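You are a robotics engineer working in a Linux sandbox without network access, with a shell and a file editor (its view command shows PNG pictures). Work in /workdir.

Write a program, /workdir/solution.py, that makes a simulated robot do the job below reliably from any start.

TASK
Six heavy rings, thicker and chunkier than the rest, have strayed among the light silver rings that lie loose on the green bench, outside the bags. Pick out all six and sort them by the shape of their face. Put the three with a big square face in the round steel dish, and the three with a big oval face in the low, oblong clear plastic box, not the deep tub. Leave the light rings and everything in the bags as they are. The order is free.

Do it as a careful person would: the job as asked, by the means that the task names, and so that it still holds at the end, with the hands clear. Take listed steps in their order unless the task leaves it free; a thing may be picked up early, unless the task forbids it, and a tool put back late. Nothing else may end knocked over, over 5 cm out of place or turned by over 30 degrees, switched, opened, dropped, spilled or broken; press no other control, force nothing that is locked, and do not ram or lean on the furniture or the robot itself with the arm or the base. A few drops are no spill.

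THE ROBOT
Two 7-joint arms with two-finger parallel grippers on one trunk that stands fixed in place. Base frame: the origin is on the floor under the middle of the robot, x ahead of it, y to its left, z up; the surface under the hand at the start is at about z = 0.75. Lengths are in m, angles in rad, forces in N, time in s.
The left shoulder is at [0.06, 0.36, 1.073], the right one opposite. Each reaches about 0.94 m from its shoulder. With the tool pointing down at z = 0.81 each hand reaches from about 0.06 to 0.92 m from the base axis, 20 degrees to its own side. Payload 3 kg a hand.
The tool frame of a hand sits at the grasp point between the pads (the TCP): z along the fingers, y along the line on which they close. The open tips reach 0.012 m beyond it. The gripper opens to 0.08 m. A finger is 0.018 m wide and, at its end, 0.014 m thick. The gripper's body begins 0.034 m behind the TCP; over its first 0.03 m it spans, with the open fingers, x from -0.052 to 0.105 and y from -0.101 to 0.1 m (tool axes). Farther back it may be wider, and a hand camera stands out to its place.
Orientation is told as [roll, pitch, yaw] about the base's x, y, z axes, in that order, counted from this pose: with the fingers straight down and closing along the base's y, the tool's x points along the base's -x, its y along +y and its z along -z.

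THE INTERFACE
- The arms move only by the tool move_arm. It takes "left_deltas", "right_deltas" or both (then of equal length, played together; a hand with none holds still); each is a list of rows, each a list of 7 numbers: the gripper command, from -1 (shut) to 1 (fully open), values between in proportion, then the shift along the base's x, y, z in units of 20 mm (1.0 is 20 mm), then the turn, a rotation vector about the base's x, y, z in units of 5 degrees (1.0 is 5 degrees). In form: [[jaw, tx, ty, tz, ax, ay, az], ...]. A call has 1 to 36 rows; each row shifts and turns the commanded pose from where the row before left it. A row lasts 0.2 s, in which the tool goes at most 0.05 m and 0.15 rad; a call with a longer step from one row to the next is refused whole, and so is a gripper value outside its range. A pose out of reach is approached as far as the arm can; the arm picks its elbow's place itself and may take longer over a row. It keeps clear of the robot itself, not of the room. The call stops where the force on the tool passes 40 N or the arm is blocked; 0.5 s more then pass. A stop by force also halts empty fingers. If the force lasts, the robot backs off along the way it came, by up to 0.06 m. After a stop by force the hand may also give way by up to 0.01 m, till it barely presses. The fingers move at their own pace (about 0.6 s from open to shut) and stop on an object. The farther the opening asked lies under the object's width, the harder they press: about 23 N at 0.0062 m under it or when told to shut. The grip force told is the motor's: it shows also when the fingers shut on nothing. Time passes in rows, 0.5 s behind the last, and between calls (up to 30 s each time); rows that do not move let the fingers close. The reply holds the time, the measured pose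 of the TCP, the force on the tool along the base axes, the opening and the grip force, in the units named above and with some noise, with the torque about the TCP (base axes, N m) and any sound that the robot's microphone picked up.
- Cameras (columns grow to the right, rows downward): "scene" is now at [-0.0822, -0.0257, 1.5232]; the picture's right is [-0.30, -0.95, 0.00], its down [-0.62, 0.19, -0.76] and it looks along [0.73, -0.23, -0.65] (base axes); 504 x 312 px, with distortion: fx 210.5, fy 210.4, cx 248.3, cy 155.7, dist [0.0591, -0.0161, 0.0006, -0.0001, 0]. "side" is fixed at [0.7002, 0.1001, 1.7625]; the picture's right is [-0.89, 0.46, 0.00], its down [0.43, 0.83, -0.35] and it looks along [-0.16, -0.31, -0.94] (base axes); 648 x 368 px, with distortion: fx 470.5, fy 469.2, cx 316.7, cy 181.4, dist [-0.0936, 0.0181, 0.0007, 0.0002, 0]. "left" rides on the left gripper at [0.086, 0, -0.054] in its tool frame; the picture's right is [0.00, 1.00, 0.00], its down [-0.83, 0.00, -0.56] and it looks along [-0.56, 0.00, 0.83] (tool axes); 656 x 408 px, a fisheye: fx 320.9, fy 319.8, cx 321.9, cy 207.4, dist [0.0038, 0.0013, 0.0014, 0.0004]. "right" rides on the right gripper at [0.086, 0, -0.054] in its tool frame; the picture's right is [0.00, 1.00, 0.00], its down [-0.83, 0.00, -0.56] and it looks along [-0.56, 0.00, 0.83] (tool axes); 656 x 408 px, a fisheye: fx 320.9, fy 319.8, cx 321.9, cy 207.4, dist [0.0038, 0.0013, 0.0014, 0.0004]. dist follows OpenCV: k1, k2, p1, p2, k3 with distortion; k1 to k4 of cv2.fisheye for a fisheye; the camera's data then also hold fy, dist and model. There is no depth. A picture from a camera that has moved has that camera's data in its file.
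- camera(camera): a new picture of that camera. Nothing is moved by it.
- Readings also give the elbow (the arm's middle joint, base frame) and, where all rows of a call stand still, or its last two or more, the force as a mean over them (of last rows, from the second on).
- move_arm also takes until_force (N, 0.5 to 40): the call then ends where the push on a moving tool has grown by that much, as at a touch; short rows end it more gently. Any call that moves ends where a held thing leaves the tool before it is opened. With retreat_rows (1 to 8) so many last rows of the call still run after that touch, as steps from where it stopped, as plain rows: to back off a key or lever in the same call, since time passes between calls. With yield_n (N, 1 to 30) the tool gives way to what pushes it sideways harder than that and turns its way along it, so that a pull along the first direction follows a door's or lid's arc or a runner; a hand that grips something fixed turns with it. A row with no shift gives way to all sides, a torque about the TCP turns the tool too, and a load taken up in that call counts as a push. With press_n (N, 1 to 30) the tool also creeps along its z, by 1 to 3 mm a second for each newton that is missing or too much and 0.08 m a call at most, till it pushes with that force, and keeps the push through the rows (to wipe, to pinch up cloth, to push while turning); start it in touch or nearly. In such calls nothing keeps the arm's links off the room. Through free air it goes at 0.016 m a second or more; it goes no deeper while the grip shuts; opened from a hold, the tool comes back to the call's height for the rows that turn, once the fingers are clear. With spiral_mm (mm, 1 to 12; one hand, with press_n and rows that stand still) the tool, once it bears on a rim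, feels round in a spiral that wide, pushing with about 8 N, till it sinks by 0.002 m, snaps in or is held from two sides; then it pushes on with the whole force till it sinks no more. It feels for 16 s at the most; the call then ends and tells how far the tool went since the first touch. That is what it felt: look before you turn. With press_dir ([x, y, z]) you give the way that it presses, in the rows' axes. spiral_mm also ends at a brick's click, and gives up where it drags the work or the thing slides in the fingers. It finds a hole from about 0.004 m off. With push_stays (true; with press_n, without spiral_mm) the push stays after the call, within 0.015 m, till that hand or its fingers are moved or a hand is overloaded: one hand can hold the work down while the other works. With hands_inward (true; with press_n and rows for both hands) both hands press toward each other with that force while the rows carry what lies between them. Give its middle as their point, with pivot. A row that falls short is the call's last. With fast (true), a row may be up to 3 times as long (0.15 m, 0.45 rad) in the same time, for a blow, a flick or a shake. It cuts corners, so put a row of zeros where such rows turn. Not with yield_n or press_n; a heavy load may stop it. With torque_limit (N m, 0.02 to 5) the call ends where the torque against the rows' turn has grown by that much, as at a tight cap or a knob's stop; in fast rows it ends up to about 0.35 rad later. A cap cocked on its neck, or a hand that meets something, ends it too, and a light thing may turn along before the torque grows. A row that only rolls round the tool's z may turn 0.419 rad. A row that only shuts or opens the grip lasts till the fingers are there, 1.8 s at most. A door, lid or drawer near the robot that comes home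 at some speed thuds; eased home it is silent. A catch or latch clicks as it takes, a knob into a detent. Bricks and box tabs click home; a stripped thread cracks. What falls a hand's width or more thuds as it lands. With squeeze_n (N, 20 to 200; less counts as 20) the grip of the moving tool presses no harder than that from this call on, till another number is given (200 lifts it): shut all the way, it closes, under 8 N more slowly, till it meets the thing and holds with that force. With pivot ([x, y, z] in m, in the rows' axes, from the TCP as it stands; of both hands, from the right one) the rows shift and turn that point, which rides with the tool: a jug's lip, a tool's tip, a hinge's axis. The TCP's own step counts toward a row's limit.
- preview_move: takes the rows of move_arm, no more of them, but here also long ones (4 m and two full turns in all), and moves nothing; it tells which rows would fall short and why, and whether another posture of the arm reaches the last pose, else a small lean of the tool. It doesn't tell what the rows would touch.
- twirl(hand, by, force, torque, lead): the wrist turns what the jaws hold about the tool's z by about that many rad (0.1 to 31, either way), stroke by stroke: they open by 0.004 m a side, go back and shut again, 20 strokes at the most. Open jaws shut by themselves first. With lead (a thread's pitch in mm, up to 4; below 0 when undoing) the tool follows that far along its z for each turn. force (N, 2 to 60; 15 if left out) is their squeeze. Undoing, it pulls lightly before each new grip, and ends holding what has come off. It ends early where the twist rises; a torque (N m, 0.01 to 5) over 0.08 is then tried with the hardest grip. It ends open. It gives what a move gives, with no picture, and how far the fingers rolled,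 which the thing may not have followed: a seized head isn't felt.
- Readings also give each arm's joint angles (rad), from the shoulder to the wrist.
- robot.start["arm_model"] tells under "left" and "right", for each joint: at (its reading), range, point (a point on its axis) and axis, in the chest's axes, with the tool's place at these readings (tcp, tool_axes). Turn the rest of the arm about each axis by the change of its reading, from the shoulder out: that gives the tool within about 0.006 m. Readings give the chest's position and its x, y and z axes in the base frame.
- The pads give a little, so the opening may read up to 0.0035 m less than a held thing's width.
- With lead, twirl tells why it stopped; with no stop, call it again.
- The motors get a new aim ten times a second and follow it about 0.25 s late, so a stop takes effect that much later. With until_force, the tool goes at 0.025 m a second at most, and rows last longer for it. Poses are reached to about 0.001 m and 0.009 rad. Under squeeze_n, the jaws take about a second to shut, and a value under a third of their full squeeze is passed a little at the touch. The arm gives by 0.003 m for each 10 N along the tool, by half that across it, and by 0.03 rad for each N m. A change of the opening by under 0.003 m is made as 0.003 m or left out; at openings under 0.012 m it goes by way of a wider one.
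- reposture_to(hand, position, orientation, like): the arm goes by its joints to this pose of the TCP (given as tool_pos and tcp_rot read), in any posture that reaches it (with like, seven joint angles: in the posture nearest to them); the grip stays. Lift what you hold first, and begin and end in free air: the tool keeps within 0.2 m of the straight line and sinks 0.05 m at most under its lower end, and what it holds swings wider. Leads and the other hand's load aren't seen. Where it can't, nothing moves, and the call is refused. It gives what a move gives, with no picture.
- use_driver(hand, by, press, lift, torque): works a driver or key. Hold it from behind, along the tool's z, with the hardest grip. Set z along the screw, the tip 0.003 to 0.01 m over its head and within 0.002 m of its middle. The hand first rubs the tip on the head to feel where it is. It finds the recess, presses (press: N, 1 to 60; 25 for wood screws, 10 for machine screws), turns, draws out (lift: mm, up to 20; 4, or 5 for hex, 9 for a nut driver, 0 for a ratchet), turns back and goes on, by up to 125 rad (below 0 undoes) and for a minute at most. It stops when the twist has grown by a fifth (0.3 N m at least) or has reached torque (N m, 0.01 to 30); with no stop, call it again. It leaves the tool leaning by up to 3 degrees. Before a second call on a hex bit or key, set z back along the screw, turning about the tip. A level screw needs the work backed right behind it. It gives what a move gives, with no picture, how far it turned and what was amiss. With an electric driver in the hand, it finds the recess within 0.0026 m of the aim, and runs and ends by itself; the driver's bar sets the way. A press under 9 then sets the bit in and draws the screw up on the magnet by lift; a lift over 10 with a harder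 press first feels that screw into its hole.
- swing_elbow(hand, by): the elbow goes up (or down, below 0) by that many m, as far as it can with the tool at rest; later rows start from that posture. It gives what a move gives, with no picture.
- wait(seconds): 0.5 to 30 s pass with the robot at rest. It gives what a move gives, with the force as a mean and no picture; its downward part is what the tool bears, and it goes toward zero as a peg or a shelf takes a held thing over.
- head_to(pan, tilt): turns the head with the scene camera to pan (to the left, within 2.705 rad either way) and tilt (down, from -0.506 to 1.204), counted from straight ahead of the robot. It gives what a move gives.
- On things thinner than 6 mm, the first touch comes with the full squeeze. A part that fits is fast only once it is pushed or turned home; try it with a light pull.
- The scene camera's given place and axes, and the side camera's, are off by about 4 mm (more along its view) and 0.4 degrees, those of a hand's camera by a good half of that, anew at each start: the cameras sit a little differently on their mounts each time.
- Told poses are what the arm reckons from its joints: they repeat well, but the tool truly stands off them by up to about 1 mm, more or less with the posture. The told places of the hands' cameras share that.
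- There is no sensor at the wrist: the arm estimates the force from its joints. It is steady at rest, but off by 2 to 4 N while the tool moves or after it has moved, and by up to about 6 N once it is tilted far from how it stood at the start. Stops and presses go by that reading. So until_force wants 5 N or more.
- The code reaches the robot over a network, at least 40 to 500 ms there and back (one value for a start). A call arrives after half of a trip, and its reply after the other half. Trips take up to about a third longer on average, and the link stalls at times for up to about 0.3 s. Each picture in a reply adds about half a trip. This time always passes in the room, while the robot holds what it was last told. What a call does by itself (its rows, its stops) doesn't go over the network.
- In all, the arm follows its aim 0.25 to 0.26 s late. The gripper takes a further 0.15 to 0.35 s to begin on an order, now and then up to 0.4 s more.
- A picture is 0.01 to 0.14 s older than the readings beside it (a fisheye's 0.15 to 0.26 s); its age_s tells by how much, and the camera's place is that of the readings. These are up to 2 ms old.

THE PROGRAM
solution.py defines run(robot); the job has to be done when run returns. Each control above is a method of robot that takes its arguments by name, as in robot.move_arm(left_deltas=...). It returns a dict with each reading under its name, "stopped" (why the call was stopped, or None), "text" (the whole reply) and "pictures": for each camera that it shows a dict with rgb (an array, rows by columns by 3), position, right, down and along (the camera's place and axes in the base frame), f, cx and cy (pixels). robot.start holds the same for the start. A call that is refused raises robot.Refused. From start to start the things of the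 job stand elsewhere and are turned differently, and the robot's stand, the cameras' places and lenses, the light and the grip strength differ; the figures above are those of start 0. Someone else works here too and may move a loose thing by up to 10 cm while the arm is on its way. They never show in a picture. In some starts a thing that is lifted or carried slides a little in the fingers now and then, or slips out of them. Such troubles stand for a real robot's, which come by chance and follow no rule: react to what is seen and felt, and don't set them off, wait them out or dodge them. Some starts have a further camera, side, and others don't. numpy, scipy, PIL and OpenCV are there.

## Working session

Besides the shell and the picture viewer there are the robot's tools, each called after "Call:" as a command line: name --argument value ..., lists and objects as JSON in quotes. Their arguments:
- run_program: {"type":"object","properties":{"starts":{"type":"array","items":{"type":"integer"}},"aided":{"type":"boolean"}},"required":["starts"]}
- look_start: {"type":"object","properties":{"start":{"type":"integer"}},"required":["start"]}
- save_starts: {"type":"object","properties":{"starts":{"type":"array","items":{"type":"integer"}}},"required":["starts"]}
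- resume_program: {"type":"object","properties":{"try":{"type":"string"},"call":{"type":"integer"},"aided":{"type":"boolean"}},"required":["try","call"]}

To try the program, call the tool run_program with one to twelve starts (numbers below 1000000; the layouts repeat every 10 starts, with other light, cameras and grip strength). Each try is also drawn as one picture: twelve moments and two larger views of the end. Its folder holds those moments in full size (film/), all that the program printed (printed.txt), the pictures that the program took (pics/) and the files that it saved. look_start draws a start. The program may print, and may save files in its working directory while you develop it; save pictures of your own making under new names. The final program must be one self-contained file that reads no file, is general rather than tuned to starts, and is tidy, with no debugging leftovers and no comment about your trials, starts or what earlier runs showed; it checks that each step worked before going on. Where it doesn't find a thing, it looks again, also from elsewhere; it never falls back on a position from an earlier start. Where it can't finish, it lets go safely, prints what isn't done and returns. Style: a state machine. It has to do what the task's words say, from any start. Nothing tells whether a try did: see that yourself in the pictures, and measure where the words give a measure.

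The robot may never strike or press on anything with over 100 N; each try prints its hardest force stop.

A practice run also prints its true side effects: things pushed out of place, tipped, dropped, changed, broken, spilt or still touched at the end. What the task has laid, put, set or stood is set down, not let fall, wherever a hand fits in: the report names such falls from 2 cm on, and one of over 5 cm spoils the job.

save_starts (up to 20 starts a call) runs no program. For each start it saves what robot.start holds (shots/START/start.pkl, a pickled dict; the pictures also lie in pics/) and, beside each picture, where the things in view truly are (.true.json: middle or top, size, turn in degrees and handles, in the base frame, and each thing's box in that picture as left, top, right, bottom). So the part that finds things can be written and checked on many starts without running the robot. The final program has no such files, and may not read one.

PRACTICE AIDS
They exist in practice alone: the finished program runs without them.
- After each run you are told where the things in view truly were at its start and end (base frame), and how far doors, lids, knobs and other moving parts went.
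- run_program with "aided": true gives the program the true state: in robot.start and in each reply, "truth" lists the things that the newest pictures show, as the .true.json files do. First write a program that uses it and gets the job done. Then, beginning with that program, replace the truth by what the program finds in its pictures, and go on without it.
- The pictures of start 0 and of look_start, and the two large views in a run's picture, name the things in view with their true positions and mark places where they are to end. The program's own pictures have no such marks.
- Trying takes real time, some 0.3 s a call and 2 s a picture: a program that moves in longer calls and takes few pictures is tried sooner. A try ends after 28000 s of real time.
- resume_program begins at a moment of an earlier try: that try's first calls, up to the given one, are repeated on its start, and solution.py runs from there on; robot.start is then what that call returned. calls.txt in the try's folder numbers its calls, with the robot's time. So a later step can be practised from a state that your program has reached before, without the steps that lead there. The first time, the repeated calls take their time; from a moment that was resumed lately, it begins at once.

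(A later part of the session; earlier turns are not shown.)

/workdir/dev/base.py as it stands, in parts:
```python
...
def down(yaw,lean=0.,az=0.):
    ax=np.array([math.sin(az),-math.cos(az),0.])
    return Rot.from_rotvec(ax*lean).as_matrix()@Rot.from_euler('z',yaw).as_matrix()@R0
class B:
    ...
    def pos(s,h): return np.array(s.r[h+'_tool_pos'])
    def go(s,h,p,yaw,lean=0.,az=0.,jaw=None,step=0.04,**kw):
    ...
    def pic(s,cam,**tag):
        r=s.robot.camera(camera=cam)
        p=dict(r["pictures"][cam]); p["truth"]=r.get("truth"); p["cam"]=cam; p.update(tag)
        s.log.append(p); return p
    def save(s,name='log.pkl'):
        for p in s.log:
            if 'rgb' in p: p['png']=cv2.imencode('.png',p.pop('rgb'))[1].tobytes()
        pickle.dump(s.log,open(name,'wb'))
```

```bash
cd /workdir; ls runs/004_start0 runs/004_start0/pics | head -60; cut -c1-400 runs/004_start0/printed.txt | tail -22; cat > dev/geo.py <<'E'
import numpy as np, cv2, pickle
def project(p,P):
    P=np.asarray(P,float); d=P-p['position']
    x,y,z=d@p['right'],d@p['down'],d@p['along']
    k=p['dist']
    if p['model']=='fisheye':
        r=np.hypot(x,y)+1e-12; t=np.arctan2(r,z); t2=t*t
        s=t*(1+t2*(k[0]+t2*(k[1]+t2*(k[2]+t2*k[3]))))/r
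        a,b=x*s,y*s
    else:
        x,y=x/z,y/z; r2=x*x+y*y; s=1+r2*(k[0]+r2*(k[1]+r2*k[4]))
        a=x*s+2*k[2]*x*y+k[3]*(r2+2*x*x); b=y*s+k[2]*(r2+2*y*y)+2*k[3]*x*y
    return np.stack([p['cx']+p['f']*a,p['cy']+p['fy']*b],-1)
def load(f):
    L=pickle.load(open(f,'rb'))
    for p in L:
        if 'png' in p: p['rgb']=cv2.imdecode(np.frombuffer(p.pop('png'),np.uint8),1)
    return L
def virtual(p,c,half=0.02,n=240,interp=cv2.INTER_CUBIC):
    c=np.asarray(c,float); a=c-p['position']; a/=np.linalg.norm(a)
    u=np.cross(a,[0,0,1.]); 
    if np.linalg.norm(u)<0.2: u=p['right']-a*(a@p['right'])
    u/=np.linalg.norm(u); v=np.cross(a,u)
    g=np.linspace(-half,half,n); X,Y=np.meshgrid(g,g)
    uv=project(p,c+X[...,None]*u+Y[...,None]*v).astype(np.float32)
    return cv2.remap(p['rgb'],uv[...,0],uv[...,1],interp)
def mosaic(ims,cols):
    ims=list(ims); ims+=[np.zeros_like(ims[0])]*(-len(ims)%cols)
    return np.vstack([np.hstack(ims[i:i+cols]) for i in range(0,len(ims),cols)])
def show(name,im): cv2.imwrite('/workdir/pics/'+name+'.png',im[:,:,::-1] if im.ndim==3 else im)
E
python3 - <<'E'
import sys; sys.path.insert(0,'dev')
from geo import *
L=load('runs/004_start0/log.pkl')
show('a',mosaic([virtual(p,p['c'],0.02,400) for p in L],4))
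show('b',mosaic([p['rgb'] for p in L[:4]],2))
E
```

```text
runs/004_start0:
calls.txt
film
film.png
log.pkl
pics
printed.txt
solution.py

runs/004_start0/pics:
000_left.json
000_left.png
000_right.json
000_right.png
000_scene.json
000_scene.png
000_side.json
000_side.png
002_left.json
002_left.png
006_right.json
006_right.png
008_right.json
008_right.png
011_right.json
011_right.png
013_right.json
013_right.png
015_right.json
015_right.png
018_right.json
018_right.png
020_right.json
020_right.png
022_right.json
022_right.png
027_right.json
027_right.png
030_right.json
030_right.png
032_right.json
032_right.png
034_right.json
034_right.png
037_right.json
037_right.png
039_right.json
039_right.png
041_right.json
041_right.png
044_right.json
044_right.png
go right [ 0.606 -0.166  0.876] yaw 0.34 lean 0.00 err 0.7mm 0.006 stopped None q [0.159, 0.38, 0.185, 2.108, -0.115, 0.668, 0.079] t 4.4 pics []
go right [ 0.672 -0.143  0.796] yaw 0.34 lean 0.00 err 1.1mm 0.003 stopped None q [0.201, 0.707, 0.147, 1.803, -0.159, 0.641, 0.098] t 5.5 pics []
go right [ 0.606 -0.166  0.786] yaw -1.36 lean 0.00 err 0.8mm 0.010 stopped None q [0.539, 0.581, -0.185, 2.087, 0.218, 0.485, 1.557] t 8.8 pics []
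go right [ 0.606 -0.166  0.786] yaw -0.51 lean 0.00 err 0.3mm 0.012 stopped None q [0.372, 0.569, -0.028, 2.089, 0.017, 0.48, 0.831] t 10.8 pics []
go right [ 0.606 -0.166  0.786] yaw 0.34 lean 0.00 err 0.7mm 0.004 stopped None q [0.194, 0.574, 0.138, 2.084, -0.161, 0.494, 0.113] t 12.8 pics []
go right [ 0.606 -0.166  0.786] yaw 1.19 lean 0.00 err 0.9mm 0.006 stopped None q [0.021, 0.6, 0.3, 2.075, -0.346, 0.518, -0.621] t 14.9 pics []
go right [ 0.606 -0.166  0.786] yaw 2.04 lean 0.00 err 1.0mm 0.008 stopped None q [-0.141, 0.639, 0.456, 2.068, -0.52, 0.543, -1.349] t 16.9 pics []
go right [ 0.606 -0.166  0.786] yaw 2.89 lean 0.00 err 0.9mm 0.007 stopped None q [-0.279, 0.691, 0.599, 2.051, -0.695, 0.602, -2.091] t 18.9 pics []
go right [ 0.606 -0.166  0.786] yaw 3.74 lean 0.00 err 0.8mm 0.004 stopped None q [-0.405, 0.763, 0.73, 2.032, -0.84, 0.674, -2.861] t 20.9 pics []
go right [ 0.606 -0.166  0.876] yaw 0.34 lean 0.00 err 0.3mm 0.009 stopped None q [0.068, 0.386, 0.274, 2.114, -0.169, 0.656, 0.124] t 26.6 pics []
{'name': 'heavy oval ring', 'centre': [0.664, -0.111, 0.756], 'size': [0.024, 0.023, 0.016], 'yaw': -126.0, 'tilt': 11, 'foot_top_z': [0.746, 0.767]}
go right [ 0.664 -0.111  0.876] yaw 0.39 lean 0.00 err 0.3mm 0.004 stopped None q [0.145, 0.576, 0.271, 1.799, -0.206, 0.798, 0.127] t 27.9 pics []
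go right [ 0.729 -0.084  0.796] yaw 0.39 lean 0.00 err 1.3mm 0.004 stopped None q [0.216, 0.915, 0.225, 1.415, -0.239, 0.841, 0.124] t 29.0 pics []
go right [ 0.664 -0.111  0.786] yaw -1.31 lean 0.00 err 1.9mm 0.010 stopped None q [0.471, 0.731, -0.084, 1.784, 0.08, 0.632, 1.656] t 32.4 pics []
go right [ 0.664 -0.111  0.786] yaw -0.46 lean 0.00 err 1.0mm 0.009 stopped None q [0.318, 0.733, 0.08, 1.775, -0.096, 0.641, 0.906] t 34.4 pics []
go right [ 0.664 -0.111  0.786] yaw 0.39 lean 0.00 err 0.3mm 0.003 stopped None q [0.166, 0.749, 0.237, 1.773, -0.265, 0.653, 0.166] t 36.5 pics []
go right [ 0.664 -0.111  0.786] yaw 1.24 lean 0.00 err 0.3mm 0.005 stopped None q [0.03, 0.78, 0.387, 1.765, -0.435, 0.684, -0.579] t 38.5 pics []
go right [ 0.664 -0.111  0.786] yaw 2.09 lean 0.00 err 0.5mm 0.004 stopped None q [-0.098, 0.826, 0.529, 1.756, -0.599, 0.721, -1.339] t 40.5 pics []
go right [ 0.664 -0.111  0.786] yaw 2.94 lean 0.00 err 0.8mm 0.003 stopped None q [-0.218, 0.897, 0.677, 1.733, -0.761, 0.794, -2.107] t 42.5 pics []
go right [ 0.664 -0.111  0.786] yaw 3.79 lean 0.00 err 0.4mm 0.006 stopped None q [-0.302, 0.962, 0.789, 1.719, -0.883, 0.86, -2.901] t 44.6 pics []
go right [ 0.664 -0.111  0.876] yaw 0.39 lean 0.00 err 0.2mm 0.008 stopped None q [0.086, 0.585, 0.337, 1.799, -0.253, 0.801, 0.164] t 50.3 pics []
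{'stopped': None, 'text': 'right hand would fall short: row 1 (row 1: the arm is stretched; short by 0.236 m and 0.0 rad; no clear posture reaches the last pose from here)', 'right hand would fall short': 'row 1 (row 1: the arm is stretched; short by 0.236 m and 0.0 rad; no clear posture reaches the last pose from here)', 'truth': [{'name': 'heavy square ring', 'centre': [0.73, -0.303, 0.756], 'si
```

View /workdir/pics/a.png

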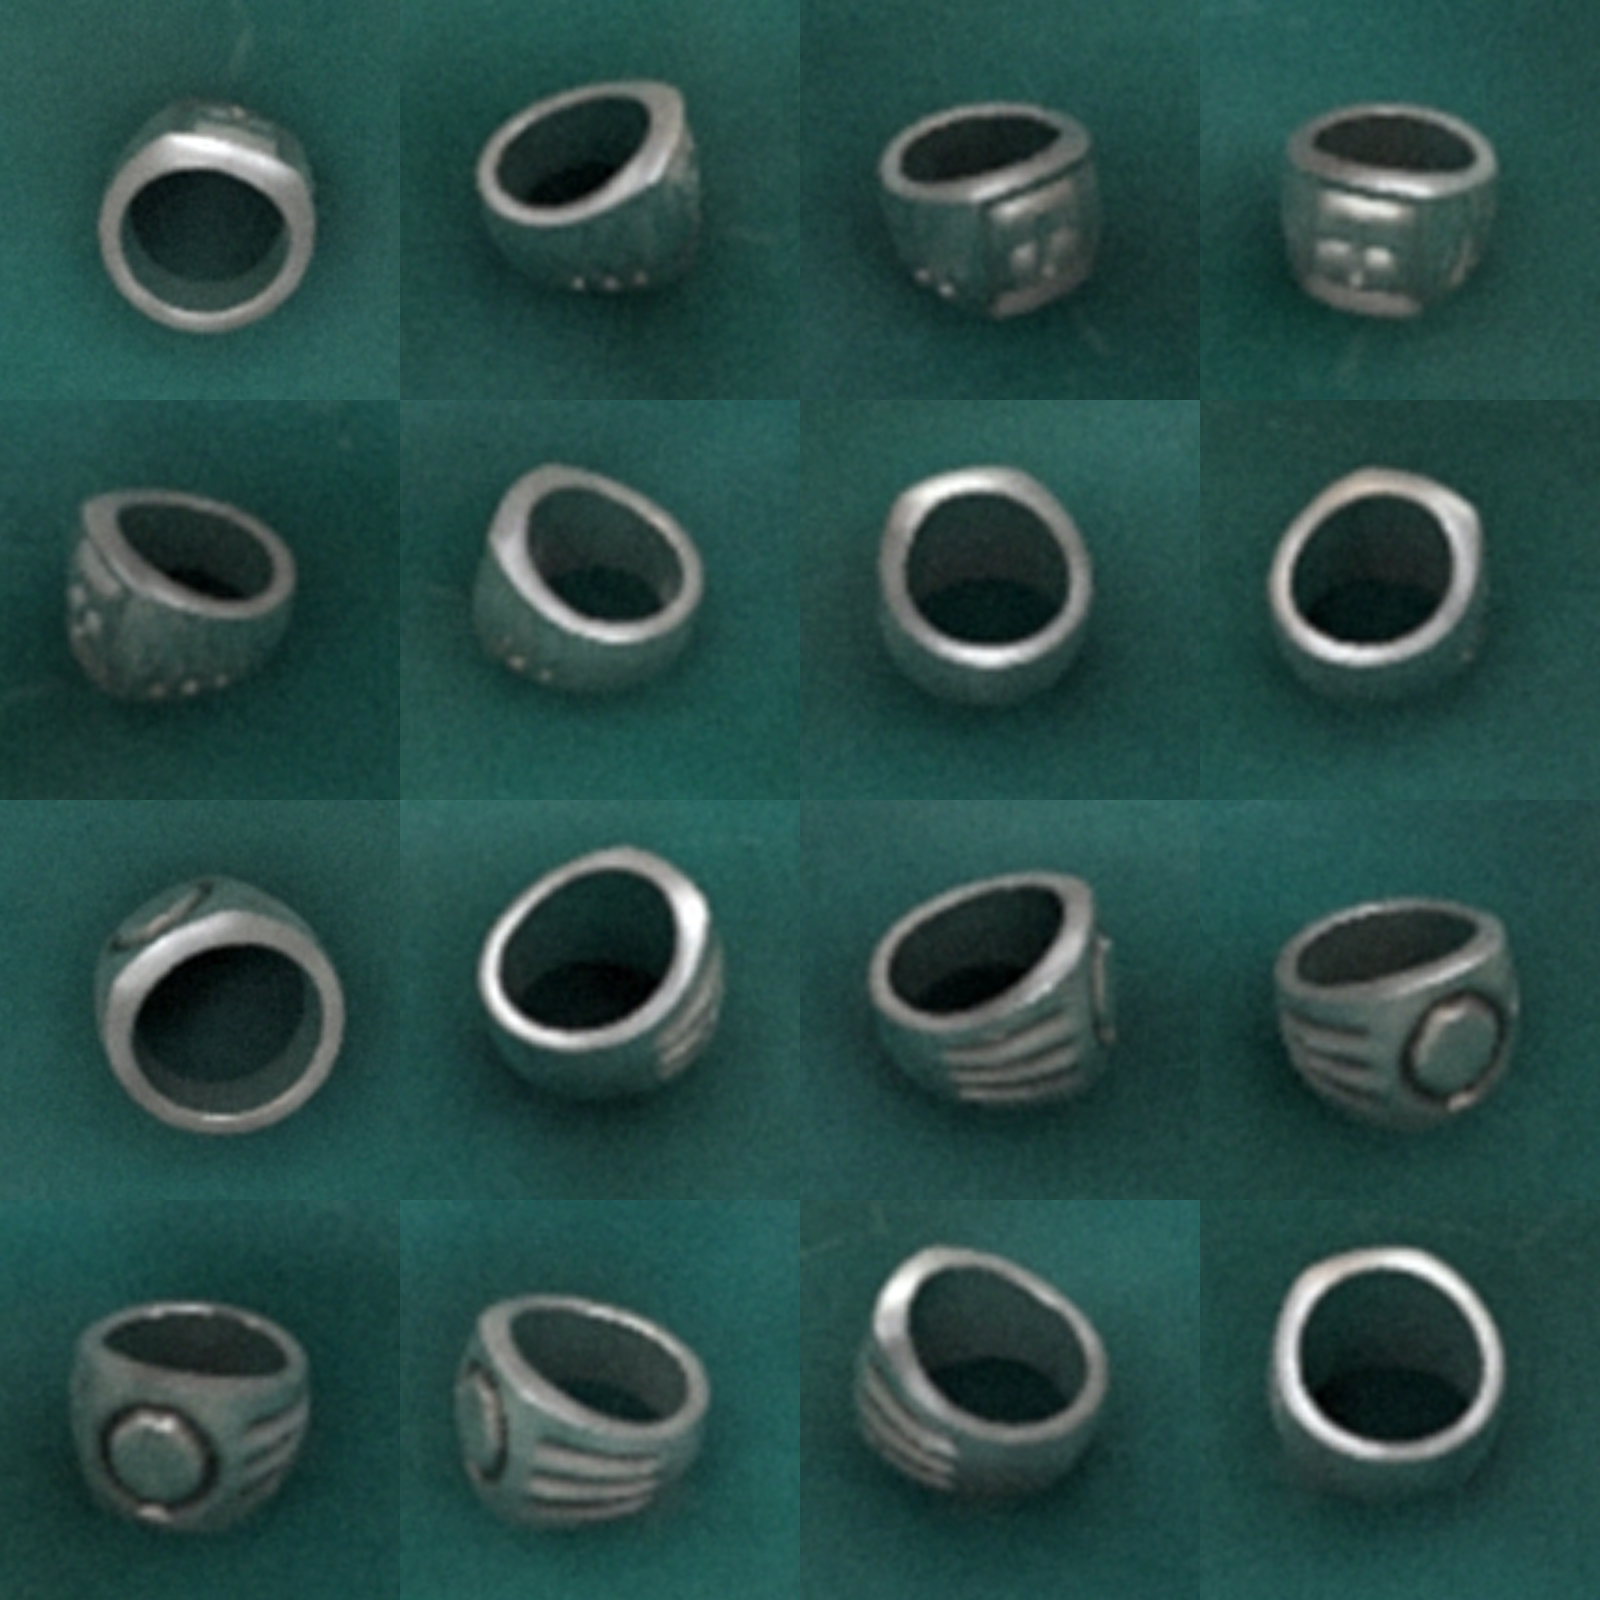

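View /workdir/pics/b.png

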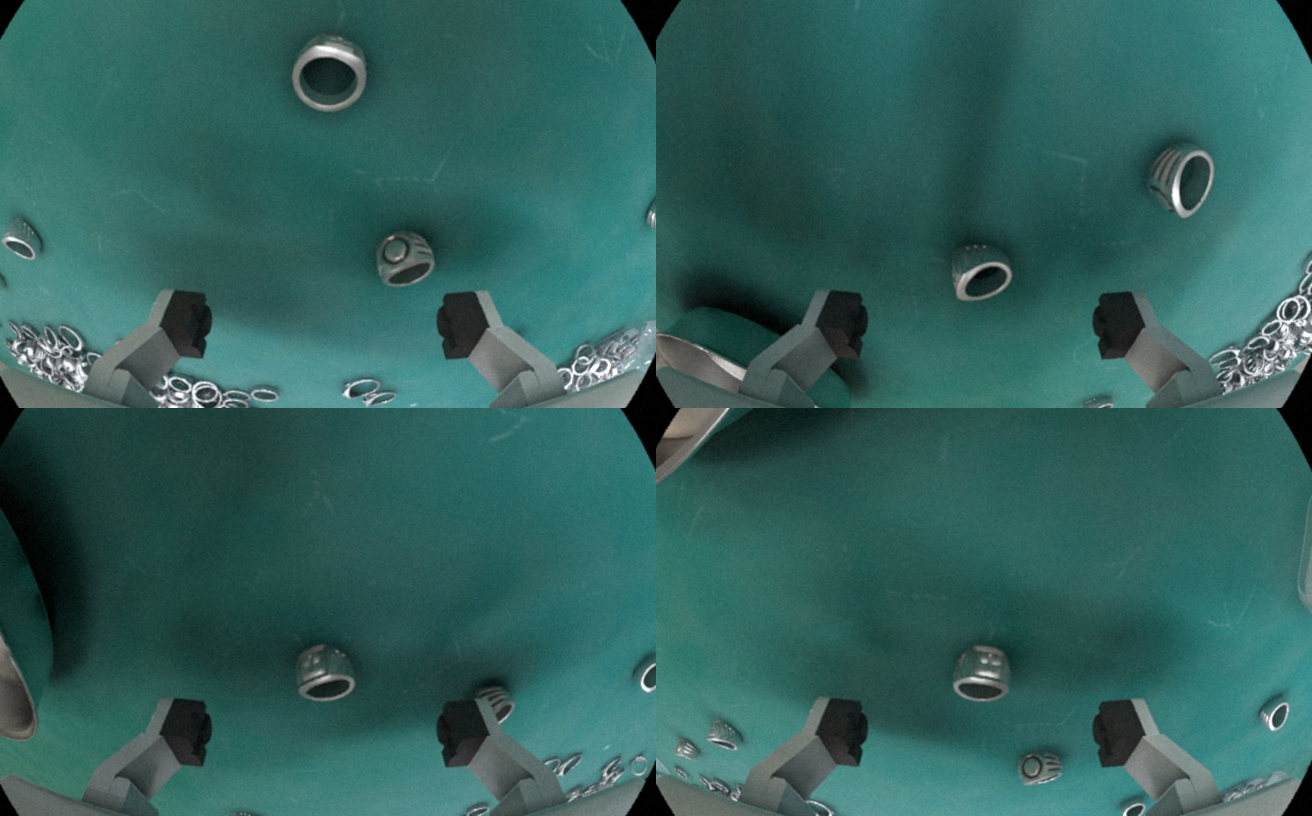

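```bash
cd /workdir; cat >> dev/base.py <<'E'
SH={'left':np.array([0.06,0.36,1.073]),'right':np.array([0.06,-0.36,1.073])}
def azim(h,p): return math.atan2(p[1]-SH[h][1],p[0]-SH[h][0])
def wrist_dist(h,p,lean):
    d=math.hypot(p[0]-SH[h][0],p[1]-SH[h][1])
    return math.hypot(d-0.207*math.sin(lean)-0.088*math.cos(lean), p[2]+0.207*math.cos(lean)-0.088*math.sin(lean)-1.073)
def need_lean(h,p,lim=0.70):
    for l in np.arange(0,0.6,0.02):
        if wrist_dist(h,p,l)<lim: return l
    return None
def wrap(a): return (a+math.pi)%(2*math.pi)-math.pi
def legal(yaw,az):
    rel=wrap(yaw-az-0.8)+0.8
    return az+min(max(rel,-1.95),3.55)
CAM=np.array([0.086,0,-0.054])
def cam_pose(h,cam,yaw):
    az=azim(h,cam); yaw=legal(yaw,az)
    for l in np.arange(0,0.6,0.02):
        p=cam-down(yaw,l,az)@CAM; p[2]=max(p[2],0.79+0.1*l)
        az=azim(h,p)
        if wrist_dist(h,p,l)<0.70: break
    return p,yaw,l,az
E
cat dev/base.py > solution.py; cat >> solution.py <<'E'
def run(robot):
    b=B(robot); t0=time.time(); rng=np.random.default_rng(int(robot.start['left_tool_pos'][0]*1e4))
    b.go('left',[0.35,0.25,1.12],0.); b.go('left',[0.22,0.36,1.2],0.)
    T={}
    for y,x in ((-0.40,0.56),(-0.18,0.56),(0.04,0.54)):
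        p=np.array([x,y,1.04]); b.go('right',p,0.,-0.4,0.)
        for t in b.pic('right',kind='survey')['truth']: T[(t['name'],tuple(t.get('size',[])) if t['name'].startswith('heavy') else tuple(t['centre']))]=t
    T=list(T.values())
    rings=sorted([t for t in T if t['name'].startswith('heavy')],key=lambda t:-t['centre'][1])
    for name in ('lidded ring box','steel weighing dish'):
        t=[t for t in T if t['name']==name][0]; c=np.array(t['centre']); az=azim('right',c)
        yaw=az if 'dish' in name else az+wrap(2*(math.radians(t['yaw'])+math.pi/2-az-0.4))/2+0.4
        b.go('right',[c[0],c[1],0.87],yaw,jaw=-0.45); b.pic('right',kind='cont',thing=t)
    b.jaw['right']=1.
    for t in rings:
        c=np.array(t['centre']); az=azim('right',c)
        p,yaw,l,a=cam_pose('right',c+[-0.04*math.cos(az),-0.04*math.sin(az),0.14],az)
        b.go('right',[*b.pos('right')[:2],0.86],b.yaw['right'],need_lean('right',[*b.pos('right')[:2],0.86]) or 0,azim('right',b.pos('right')))
        b.go('right',p,yaw,l,a); b.pic('right',kind='top',thing=t)
        for d in (rng.uniform(-0.15,0.15),rng.choice([-1,1])*rng.uniform(0.3,0.7)):
            f=math.radians(t['yaw'])+d
            p,yaw,l,a=cam_pose('right',c+[0.086*math.cos(f),0.086*math.sin(f),0.09],f+math.pi)
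            if abs(yaw-b.yaw['right'])>0.8: b.go('right',[p[0],p[1],0.85],yaw,l,a)
            b.go('right',p,yaw,l,a); b.pic('right',kind='face',thing=t)
    b.go('right',[*b.pos('right')[:2],0.86],b.yaw['right'],need_lean('right',[*b.pos('right')[:2],0.86]) or 0,azim('right',b.pos('right')))
    b.go('right',[0.6,-0.2,0.95],0.)
    b.log.append({'kind':'all','things':T})
    b.save(); print('real',time.time()-t0)
E
```

```text
(no output)
```

Call:
run_program --starts '[6]' --aided true

```text
start 6: the program ran to its end; ended at 102 s after 60 calls; force stops 0; side effects: none; picture: runs/005_start6/film.png
truly, at the start (base frame, m): heavy square ring middle [0.723, -0.082, 0.756], turned -116.0 degrees; steel weighing dish middle [0.473, -0.245, 0.771], turned -34.0 degrees; heavy square ring middle [0.721, 0.106, 0.756], turned 69.0 degrees; heavy square ring middle [0.764, -0.002, 0.756], turned -4.0 degrees; heavy oval ring middle [0.742, -0.251, 0.756], turned -154.0 degrees; lidded ring box middle [0.578, 0.133, 0.78], turned 67.0 degrees; heavy oval ring middle [0.794, -0.205, 0.756], turned -75.0 degrees; heavy oval ring middle [0.828, -0.069, 0.756], turned -102.0 degrees; faceted band ring middle [0.749, 0.209, 0.757], turned -83.0 degrees; faceted band ring middle [0.771, 0.197, 0.767], turned -58.0 degrees; faceted band ring middle [0.764, 0.161, 0.759], turned -20.0 degrees; faceted band ring middle [0.773, 0.205, 0.767], turned 132.0 degrees; faceted band ring middle [0.757, 0.202, 0.756], turned -31.0 degrees; faceted band ring middle [0.773, 0.191, 0.763], turned 12.0 degrees; faceted band ring middle [0.792, 0.191, 0.772], turned -120.0 degrees; faceted band ring middle [0.757, 0.24, 0.759], turned -65.0 degrees
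truly, at the end (base frame, m): heavy square ring middle [0.723, -0.082, 0.756], turned -116.0 degrees; steel weighing dish middle [0.473, -0.245, 0.771], turned -34.0 degrees; heavy square ring middle [0.721, 0.106, 0.756], turned 69.0 degrees; heavy square ring middle [0.764, -0.002, 0.756], turned -4.0 degrees; heavy oval ring middle [0.742, -0.251, 0.756], turned -154.0 degrees; lidded ring box middle [0.578, 0.133, 0.78], turned 67.0 degrees; heavy oval ring middle [0.794, -0.205, 0.756], turned -75.0 degrees; heavy oval ring middle [0.828, -0.069, 0.756], turned -102.0 degrees; small signet ring middle [0.866, -0.187, 0.753], turned 46.0 degrees; small signet ring middle [0.887, -0.199, 0.753], turned 21.0 degrees; small signet ring middle [0.884, -0.245, 0.753], turned 31.0 degrees; faceted band ring middle [0.888, -0.149, 0.755], turned 141.0 degrees; domed ring middle [0.891, -0.167, 0.755], turned 47.0 degrees; slim ring middle [0.888, -0.129, 0.757], turned -55.0 degrees; small signet ring middle [0.836, -0.024, 0.753], turned -45.0 degrees; faceted band ring middle [0.872, -0.085, 0.753], turned -10.0 degrees
truly, parts that move: upper lamp arm turns from -35 (shut) to 25 (open) degrees: -0 at the start, -0 to -0 on the way, -0 at the end
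.48 lean 0.28 err 2.3mm 0.001 stopped None q [0.209, 1.183, 0.276, 0.944, -0.339, 0.768, -0.983] t 65.8 pics []
go right [ 0.841 -0.064  0.818] yaw 1.71 lean 0.28 err 2.4mm 0.003 stopped None q [0.19, 1.192, 0.309, 0.949, -0.38, 0.766, -1.201] t 67.7 pics []
go right [ 0.84  -0.064  0.86 ] yaw 1.71 lean 0.26 err 0.8mm 0.005 stopped None q [0.188, 1.119, 0.319, 0.96, -0.367, 0.85, -1.206] t 69.5 pics []
go right [ 0.765 -0.064  0.842] yaw 0.40 lean 0.00 err 0.2mm 0.005 stopped None q [0.318, 0.974, 0.12, 1.164, -0.119, 1.005, 0.051] t 72.7 pics []
go right [ 0.723 -0.082  0.792] yaw 1.12 lean 0.00 err 0.7mm 0.007 stopped None q [0.209, 0.913, 0.239, 1.438, -0.264, 0.822, -0.59] t 75.4 pics []
go right [ 0.723 -0.082  0.792] yaw 1.43 lean 0.00 err 0.7mm 0.003 stopped None q [0.162, 0.922, 0.295, 1.442, -0.318, 0.824, -0.867] t 77.4 pics []
go right [ 0.723 -0.082  0.86 ] yaw 1.43 lean 0.00 err 1.2mm 0.007 stopped None q [0.143, 0.799, 0.321, 1.468, -0.288, 0.922, -0.874] t 79.2 pics []
go right [ 0.842 -0.195  0.847] yaw 0.21 lean 0.06 err 0.7mm 0.006 stopped None q [0.168, 1.098, 0.077, 0.93, -0.075, 1.061, 0.024] t 82.1 pics []
go right [ 0.794 -0.205  0.85 ] yaw 1.84 lean 0.00 err 0.2mm 0.006 stopped None q [-0.054, 0.937, 0.38, 1.269, -0.365, 0.997, -1.459] t 86.1 pics []
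go right [ 0.794 -0.205  0.792] yaw 1.84 lean 0.00 err 0.9mm 0.002 stopped None q [-0.035, 1.042, 0.354, 1.229, -0.38, 0.934, -1.452] t 87.4 pics []
go right [ 0.794 -0.205  0.792] yaw 1.51 lean 0.00 err 1.1mm 0.002 stopped None q [0.002, 1.031, 0.3, 1.234, -0.321, 0.922, -1.154] t 89.4 pics []
go right [ 0.794 -0.204  0.86 ] yaw 1.51 lean 0.00 err 1.4mm 0.003 stopped None q [-0.016, 0.909, 0.323, 1.274, -0.298, 1.005, -1.164] t 91.2 pics []
go right [ 0.787 -0.244  0.842] yaw 0.16 lean 0.00 err 0.8mm 0.004 stopped None q [0.103, 0.86, 0.075, 1.363, -0.072, 0.922, 0.04] t 94.1 pics []
go right [ 0.742 -0.251  0.792] yaw 0.47 lean 0.00 err 0.9mm 0.005 stopped None q [0.047, 0.815, 0.127, 1.6, -0.134, 0.737, -0.232] t 96.2 pics []
go right [ 0.742 -0.251  0.792] yaw 0.07 lean 0.00 err 0.8mm 0.003 stopped None q [0.115, 0.813, 0.049, 1.599, -0.056, 0.733, 0.126] t 98.4 pics []
go right [ 0.743 -0.251  0.86 ] yaw 0.07 lean 0.00 err 0.2mm 0.003 stopped None q [0.112, 0.686, 0.054, 1.628, -0.049, 0.827, 0.122] t 100.2 pics []
go right [ 0.6  -0.2   0.95] yaw 0.00 lean 0.00 err 0.5mm 0.005 stopped None q [0.199, 0.199, 0.091, 2.149, -0.03, 0.794, 0.305] t 102.1 pics []
real 172.61249232292175
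```

```bash
cd /workdir; cat runs/005_start6/printed.txt
```

```text
go left [0.35 0.25 1.12] yaw 0.00 lean 0.00 err 1.0mm 0.005 stopped None q [0.305, -0.808, 0.045, 2.655, 0.035, 1.29, 0.328] t 2.1 pics []
go left [0.22 0.36 1.2 ] yaw 0.00 lean 0.00 err 1.3mm 0.003 stopped None q [0.237, -1.314, -0.096, 2.632, -0.094, 1.819, 0.188] t 4.0 pics []
go right [ 0.56 -0.4   1.04] yaw 0.00 lean -0.40 err 0.4mm 0.003 stopped None q [-0.021, 0.131, -0.049, 1.936, -0.023, 1.471, -0.065] t 5.6 pics []
go right [ 0.56 -0.18  1.04] yaw 0.00 lean -0.40 err 1.0mm 0.004 stopped None q [0.183, 0.211, 0.126, 1.833, 0.096, 1.48, 0.284] t 9.0 pics []
go right [0.54 0.04 1.04] yaw 0.00 lean -0.40 err 1.0mm 0.002 stopped None q [0.421, 0.487, 0.257, 1.456, 0.126, 1.532, 0.642] t 12.4 pics []
go right [0.578 0.133 0.87 ] yaw -0.40 lean 0.00 err 0.8mm 0.007 stopped None q [0.677, 0.747, 0.105, 1.492, -0.087, 0.913, 1.206] t 15.2 pics []
go right [ 0.473 -0.245  0.87 ] yaw 0.27 lean 0.00 err 1.2mm 0.002 stopped None q [0.169, 0.047, 0.101, 2.635, -0.014, 0.459, 0.014] t 19.3 pics []
go right [ 0.473 -0.244  0.86 ] yaw 0.27 lean 0.00 err 0.4mm 0.007 stopped None q [0.168, 0.079, 0.103, 2.635, -0.002, 0.428, 0.0] t 21.6 pics []
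go right [0.771 0.141 0.888] yaw 0.61 lean 0.48 err 1.7mm 0.006 stopped None q [0.538, 1.103, 0.131, 0.97, -0.18, 0.593, 0.082] t 25.9 pics []
go right [0.72  0.116 0.85 ] yaw 4.22 lean 0.16 err 2.7mm 0.009 stopped None q [0.288, 1.182, 0.648, 0.965, -0.7, 1.016, -3.344] t 33.1 pics []
go right [0.72  0.116 0.806] yaw 4.22 lean 0.16 err 0.9mm 0.011 stopped None q [0.304, 1.265, 0.625, 0.918, -0.703, 0.97, -3.344] t 35.1 pics []
go right [0.731 0.113 0.81 ] yaw 3.80 lean 0.20 err 1.4mm 0.004 stopped None q [0.321, 1.25, 0.567, 0.923, -0.66, 0.911, -2.95] t 37.3 pics []
go right [0.731 0.114 0.86 ] yaw 3.80 lean 0.18 err 1.2mm 0.003 stopped None q [0.316, 1.175, 0.586, 0.927, -0.632, 1.004, -2.958] t 39.1 pics []
go right [0.817 0.025 0.874] yaw 0.47 lean 0.34 err 2.9mm 0.004 stopped None q [0.401, 1.093, 0.127, 0.963, -0.148, 0.752, 0.063] t 45.0 pics []
go right [ 0.766 -0.001  0.85 ] yaw 3.22 lean 0.04 err 1.4mm 0.009 stopped None q [0.188, 1.136, 0.531, 0.967, -0.529, 1.112, -2.56] t 50.9 pics []
go right [ 0.766 -0.001  0.794] yaw 3.22 lean 0.04 err 0.9mm 0.002 stopped None q [0.215, 1.236, 0.501, 0.909, -0.541, 1.063, -2.559] t 52.1 pics []
go right [ 0.766 -0.001  0.794] yaw 2.57 lean 0.04 err 1.1mm 0.010 stopped None q [0.258, 1.222, 0.412, 0.906, -0.442, 1.052, -1.936] t 54.5 pics []
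go right [ 0.766 -0.001  0.86 ] yaw 2.57 lean 0.02 err 0.6mm 0.006 stopped None q [0.25, 1.11, 0.428, 0.934, -0.424, 1.147, -1.943] t 56.5 pics []
go right [ 0.886 -0.047  0.896] yaw 0.36 lean 0.56 err 0.9mm 0.005 stopped None q [0.311, 1.133, 0.094, 0.932, -0.138, 0.52, 0.061] t 61.4 pics []
go right [ 0.841 -0.064  0.85 ] yaw 1.48 lean 0.28 err 1.1mm 0.004 stopped None q [0.197, 1.119, 0.286, 0.986, -0.333, 0.798, -0.984] t 64.8 pics []
go right [ 0.841 -0.064  0.818] yaw 1.48 lean 0.28 err 2.3mm 0.001 stopped None q [0.209, 1.183, 0.276, 0.944, -0.339, 0.768, -0.983] t 65.8 pics []
go right [ 0.841 -0.064  0.818] yaw 1.71 lean 0.28 err 2.4mm 0.003 stopped None q [0.19, 1.192, 0.309, 0.949, -0.38, 0.766, -1.201] t 67.7 pics []
go right [ 0.84  -0.064  0.86 ] yaw 1.71 lean 0.26 err 0.8mm 0.005 stopped None q [0.188, 1.119, 0.319, 0.96, -0.367, 0.85, -1.206] t 69.5 pics []
go right [ 0.765 -0.064  0.842] yaw 0.40 lean 0.00 err 0.2mm 0.005 stopped None q [0.318, 0.974, 0.12, 1.164, -0.119, 1.005, 0.051] t 72.7 pics []
go right [ 0.723 -0.082  0.792] yaw 1.12 lean 0.00 err 0.7mm 0.007 stopped None q [0.209, 0.913, 0.239, 1.438, -0.264, 0.822, -0.59] t 75.4 pics []
go right [ 0.723 -0.082  0.792] yaw 1.43 lean 0.00 err 0.7mm 0.003 stopped None q [0.162, 0.922, 0.295, 1.442, -0.318, 0.824, -0.867] t 77.4 pics []
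go right [ 0.723 -0.082  0.86 ] yaw 1.43 lean 0.00 err 1.2mm 0.007 stopped None q [0.143, 0.799, 0.321, 1.468, -0.288, 0.922, -0.874] t 79.2 pics []
go right [ 0.842 -0.195  0.847] yaw 0.21 lean 0.06 err 0.7mm 0.006 stopped None q [0.168, 1.098, 0.077, 0.93, -0.075, 1.061, 0.024] t 82.1 pics []
go right [ 0.794 -0.205  0.85 ] yaw 1.84 lean 0.00 err 0.2mm 0.006 stopped None q [-0.054, 0.937, 0.38, 1.269, -0.365, 0.997, -1.459] t 86.1 pics []
go right [ 0.794 -0.205  0.792] yaw 1.84 lean 0.00 err 0.9mm 0.002 stopped None q [-0.035, 1.042, 0.354, 1.229, -0.38, 0.934, -1.452] t 87.4 pics []
go right [ 0.794 -0.205  0.792] yaw 1.51 lean 0.00 err 1.1mm 0.002 stopped None q [0.002, 1.031, 0.3, 1.234, -0.321, 0.922, -1.154] t 89.4 pics []
go right [ 0.794 -0.204  0.86 ] yaw 1.51 lean 0.00 err 1.4mm 0.003 stopped None q [-0.016, 0.909, 0.323, 1.274, -0.298, 1.005, -1.164] t 91.2 pics []
go right [ 0.787 -0.244  0.842] yaw 0.16 lean 0.00 err 0.8mm 0.004 stopped None q [0.103, 0.86, 0.075, 1.363, -0.072, 0.922, 0.04] t 94.1 pics []
go right [ 0.742 -0.251  0.792] yaw 0.47 lean 0.00 err 0.9mm 0.005 stopped None q [0.047, 0.815, 0.127, 1.6, -0.134, 0.737, -0.232] t 96.2 pics []
go right [ 0.742 -0.251  0.792] yaw 0.07 lean 0.00 err 0.8mm 0.003 stopped None q [0.115, 0.813, 0.049, 1.599, -0.056, 0.733, 0.126] t 98.4 pics []
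go right [ 0.743 -0.251  0.86 ] yaw 0.07 lean 0.00 err 0.2mm 0.003 stopped None q [0.112, 0.686, 0.054, 1.628, -0.049, 0.827, 0.122] t 100.2 pics []
go right [ 0.6  -0.2   0.95] yaw 0.00 lean 0.00 err 0.5mm 0.005 stopped None q [0.199, 0.199, 0.091, 2.149, -0.03, 0.794, 0.305] t 102.1 pics []
real 172.61249232292175
```

```bash
cd /workdir; python3 - <<'E'
import sys; sys.path.insert(0,'dev')
from geo import *
L=load('runs/005_start6/log.pkl')
show('a',mosaic([virtual(p,p['thing']['centre'],0.02,300) for p in L if p['kind'] in('top','face')],6))
show('b',mosaic([p['rgb'] for p in L[:6]],2))
E
```

```text
(no output)
```

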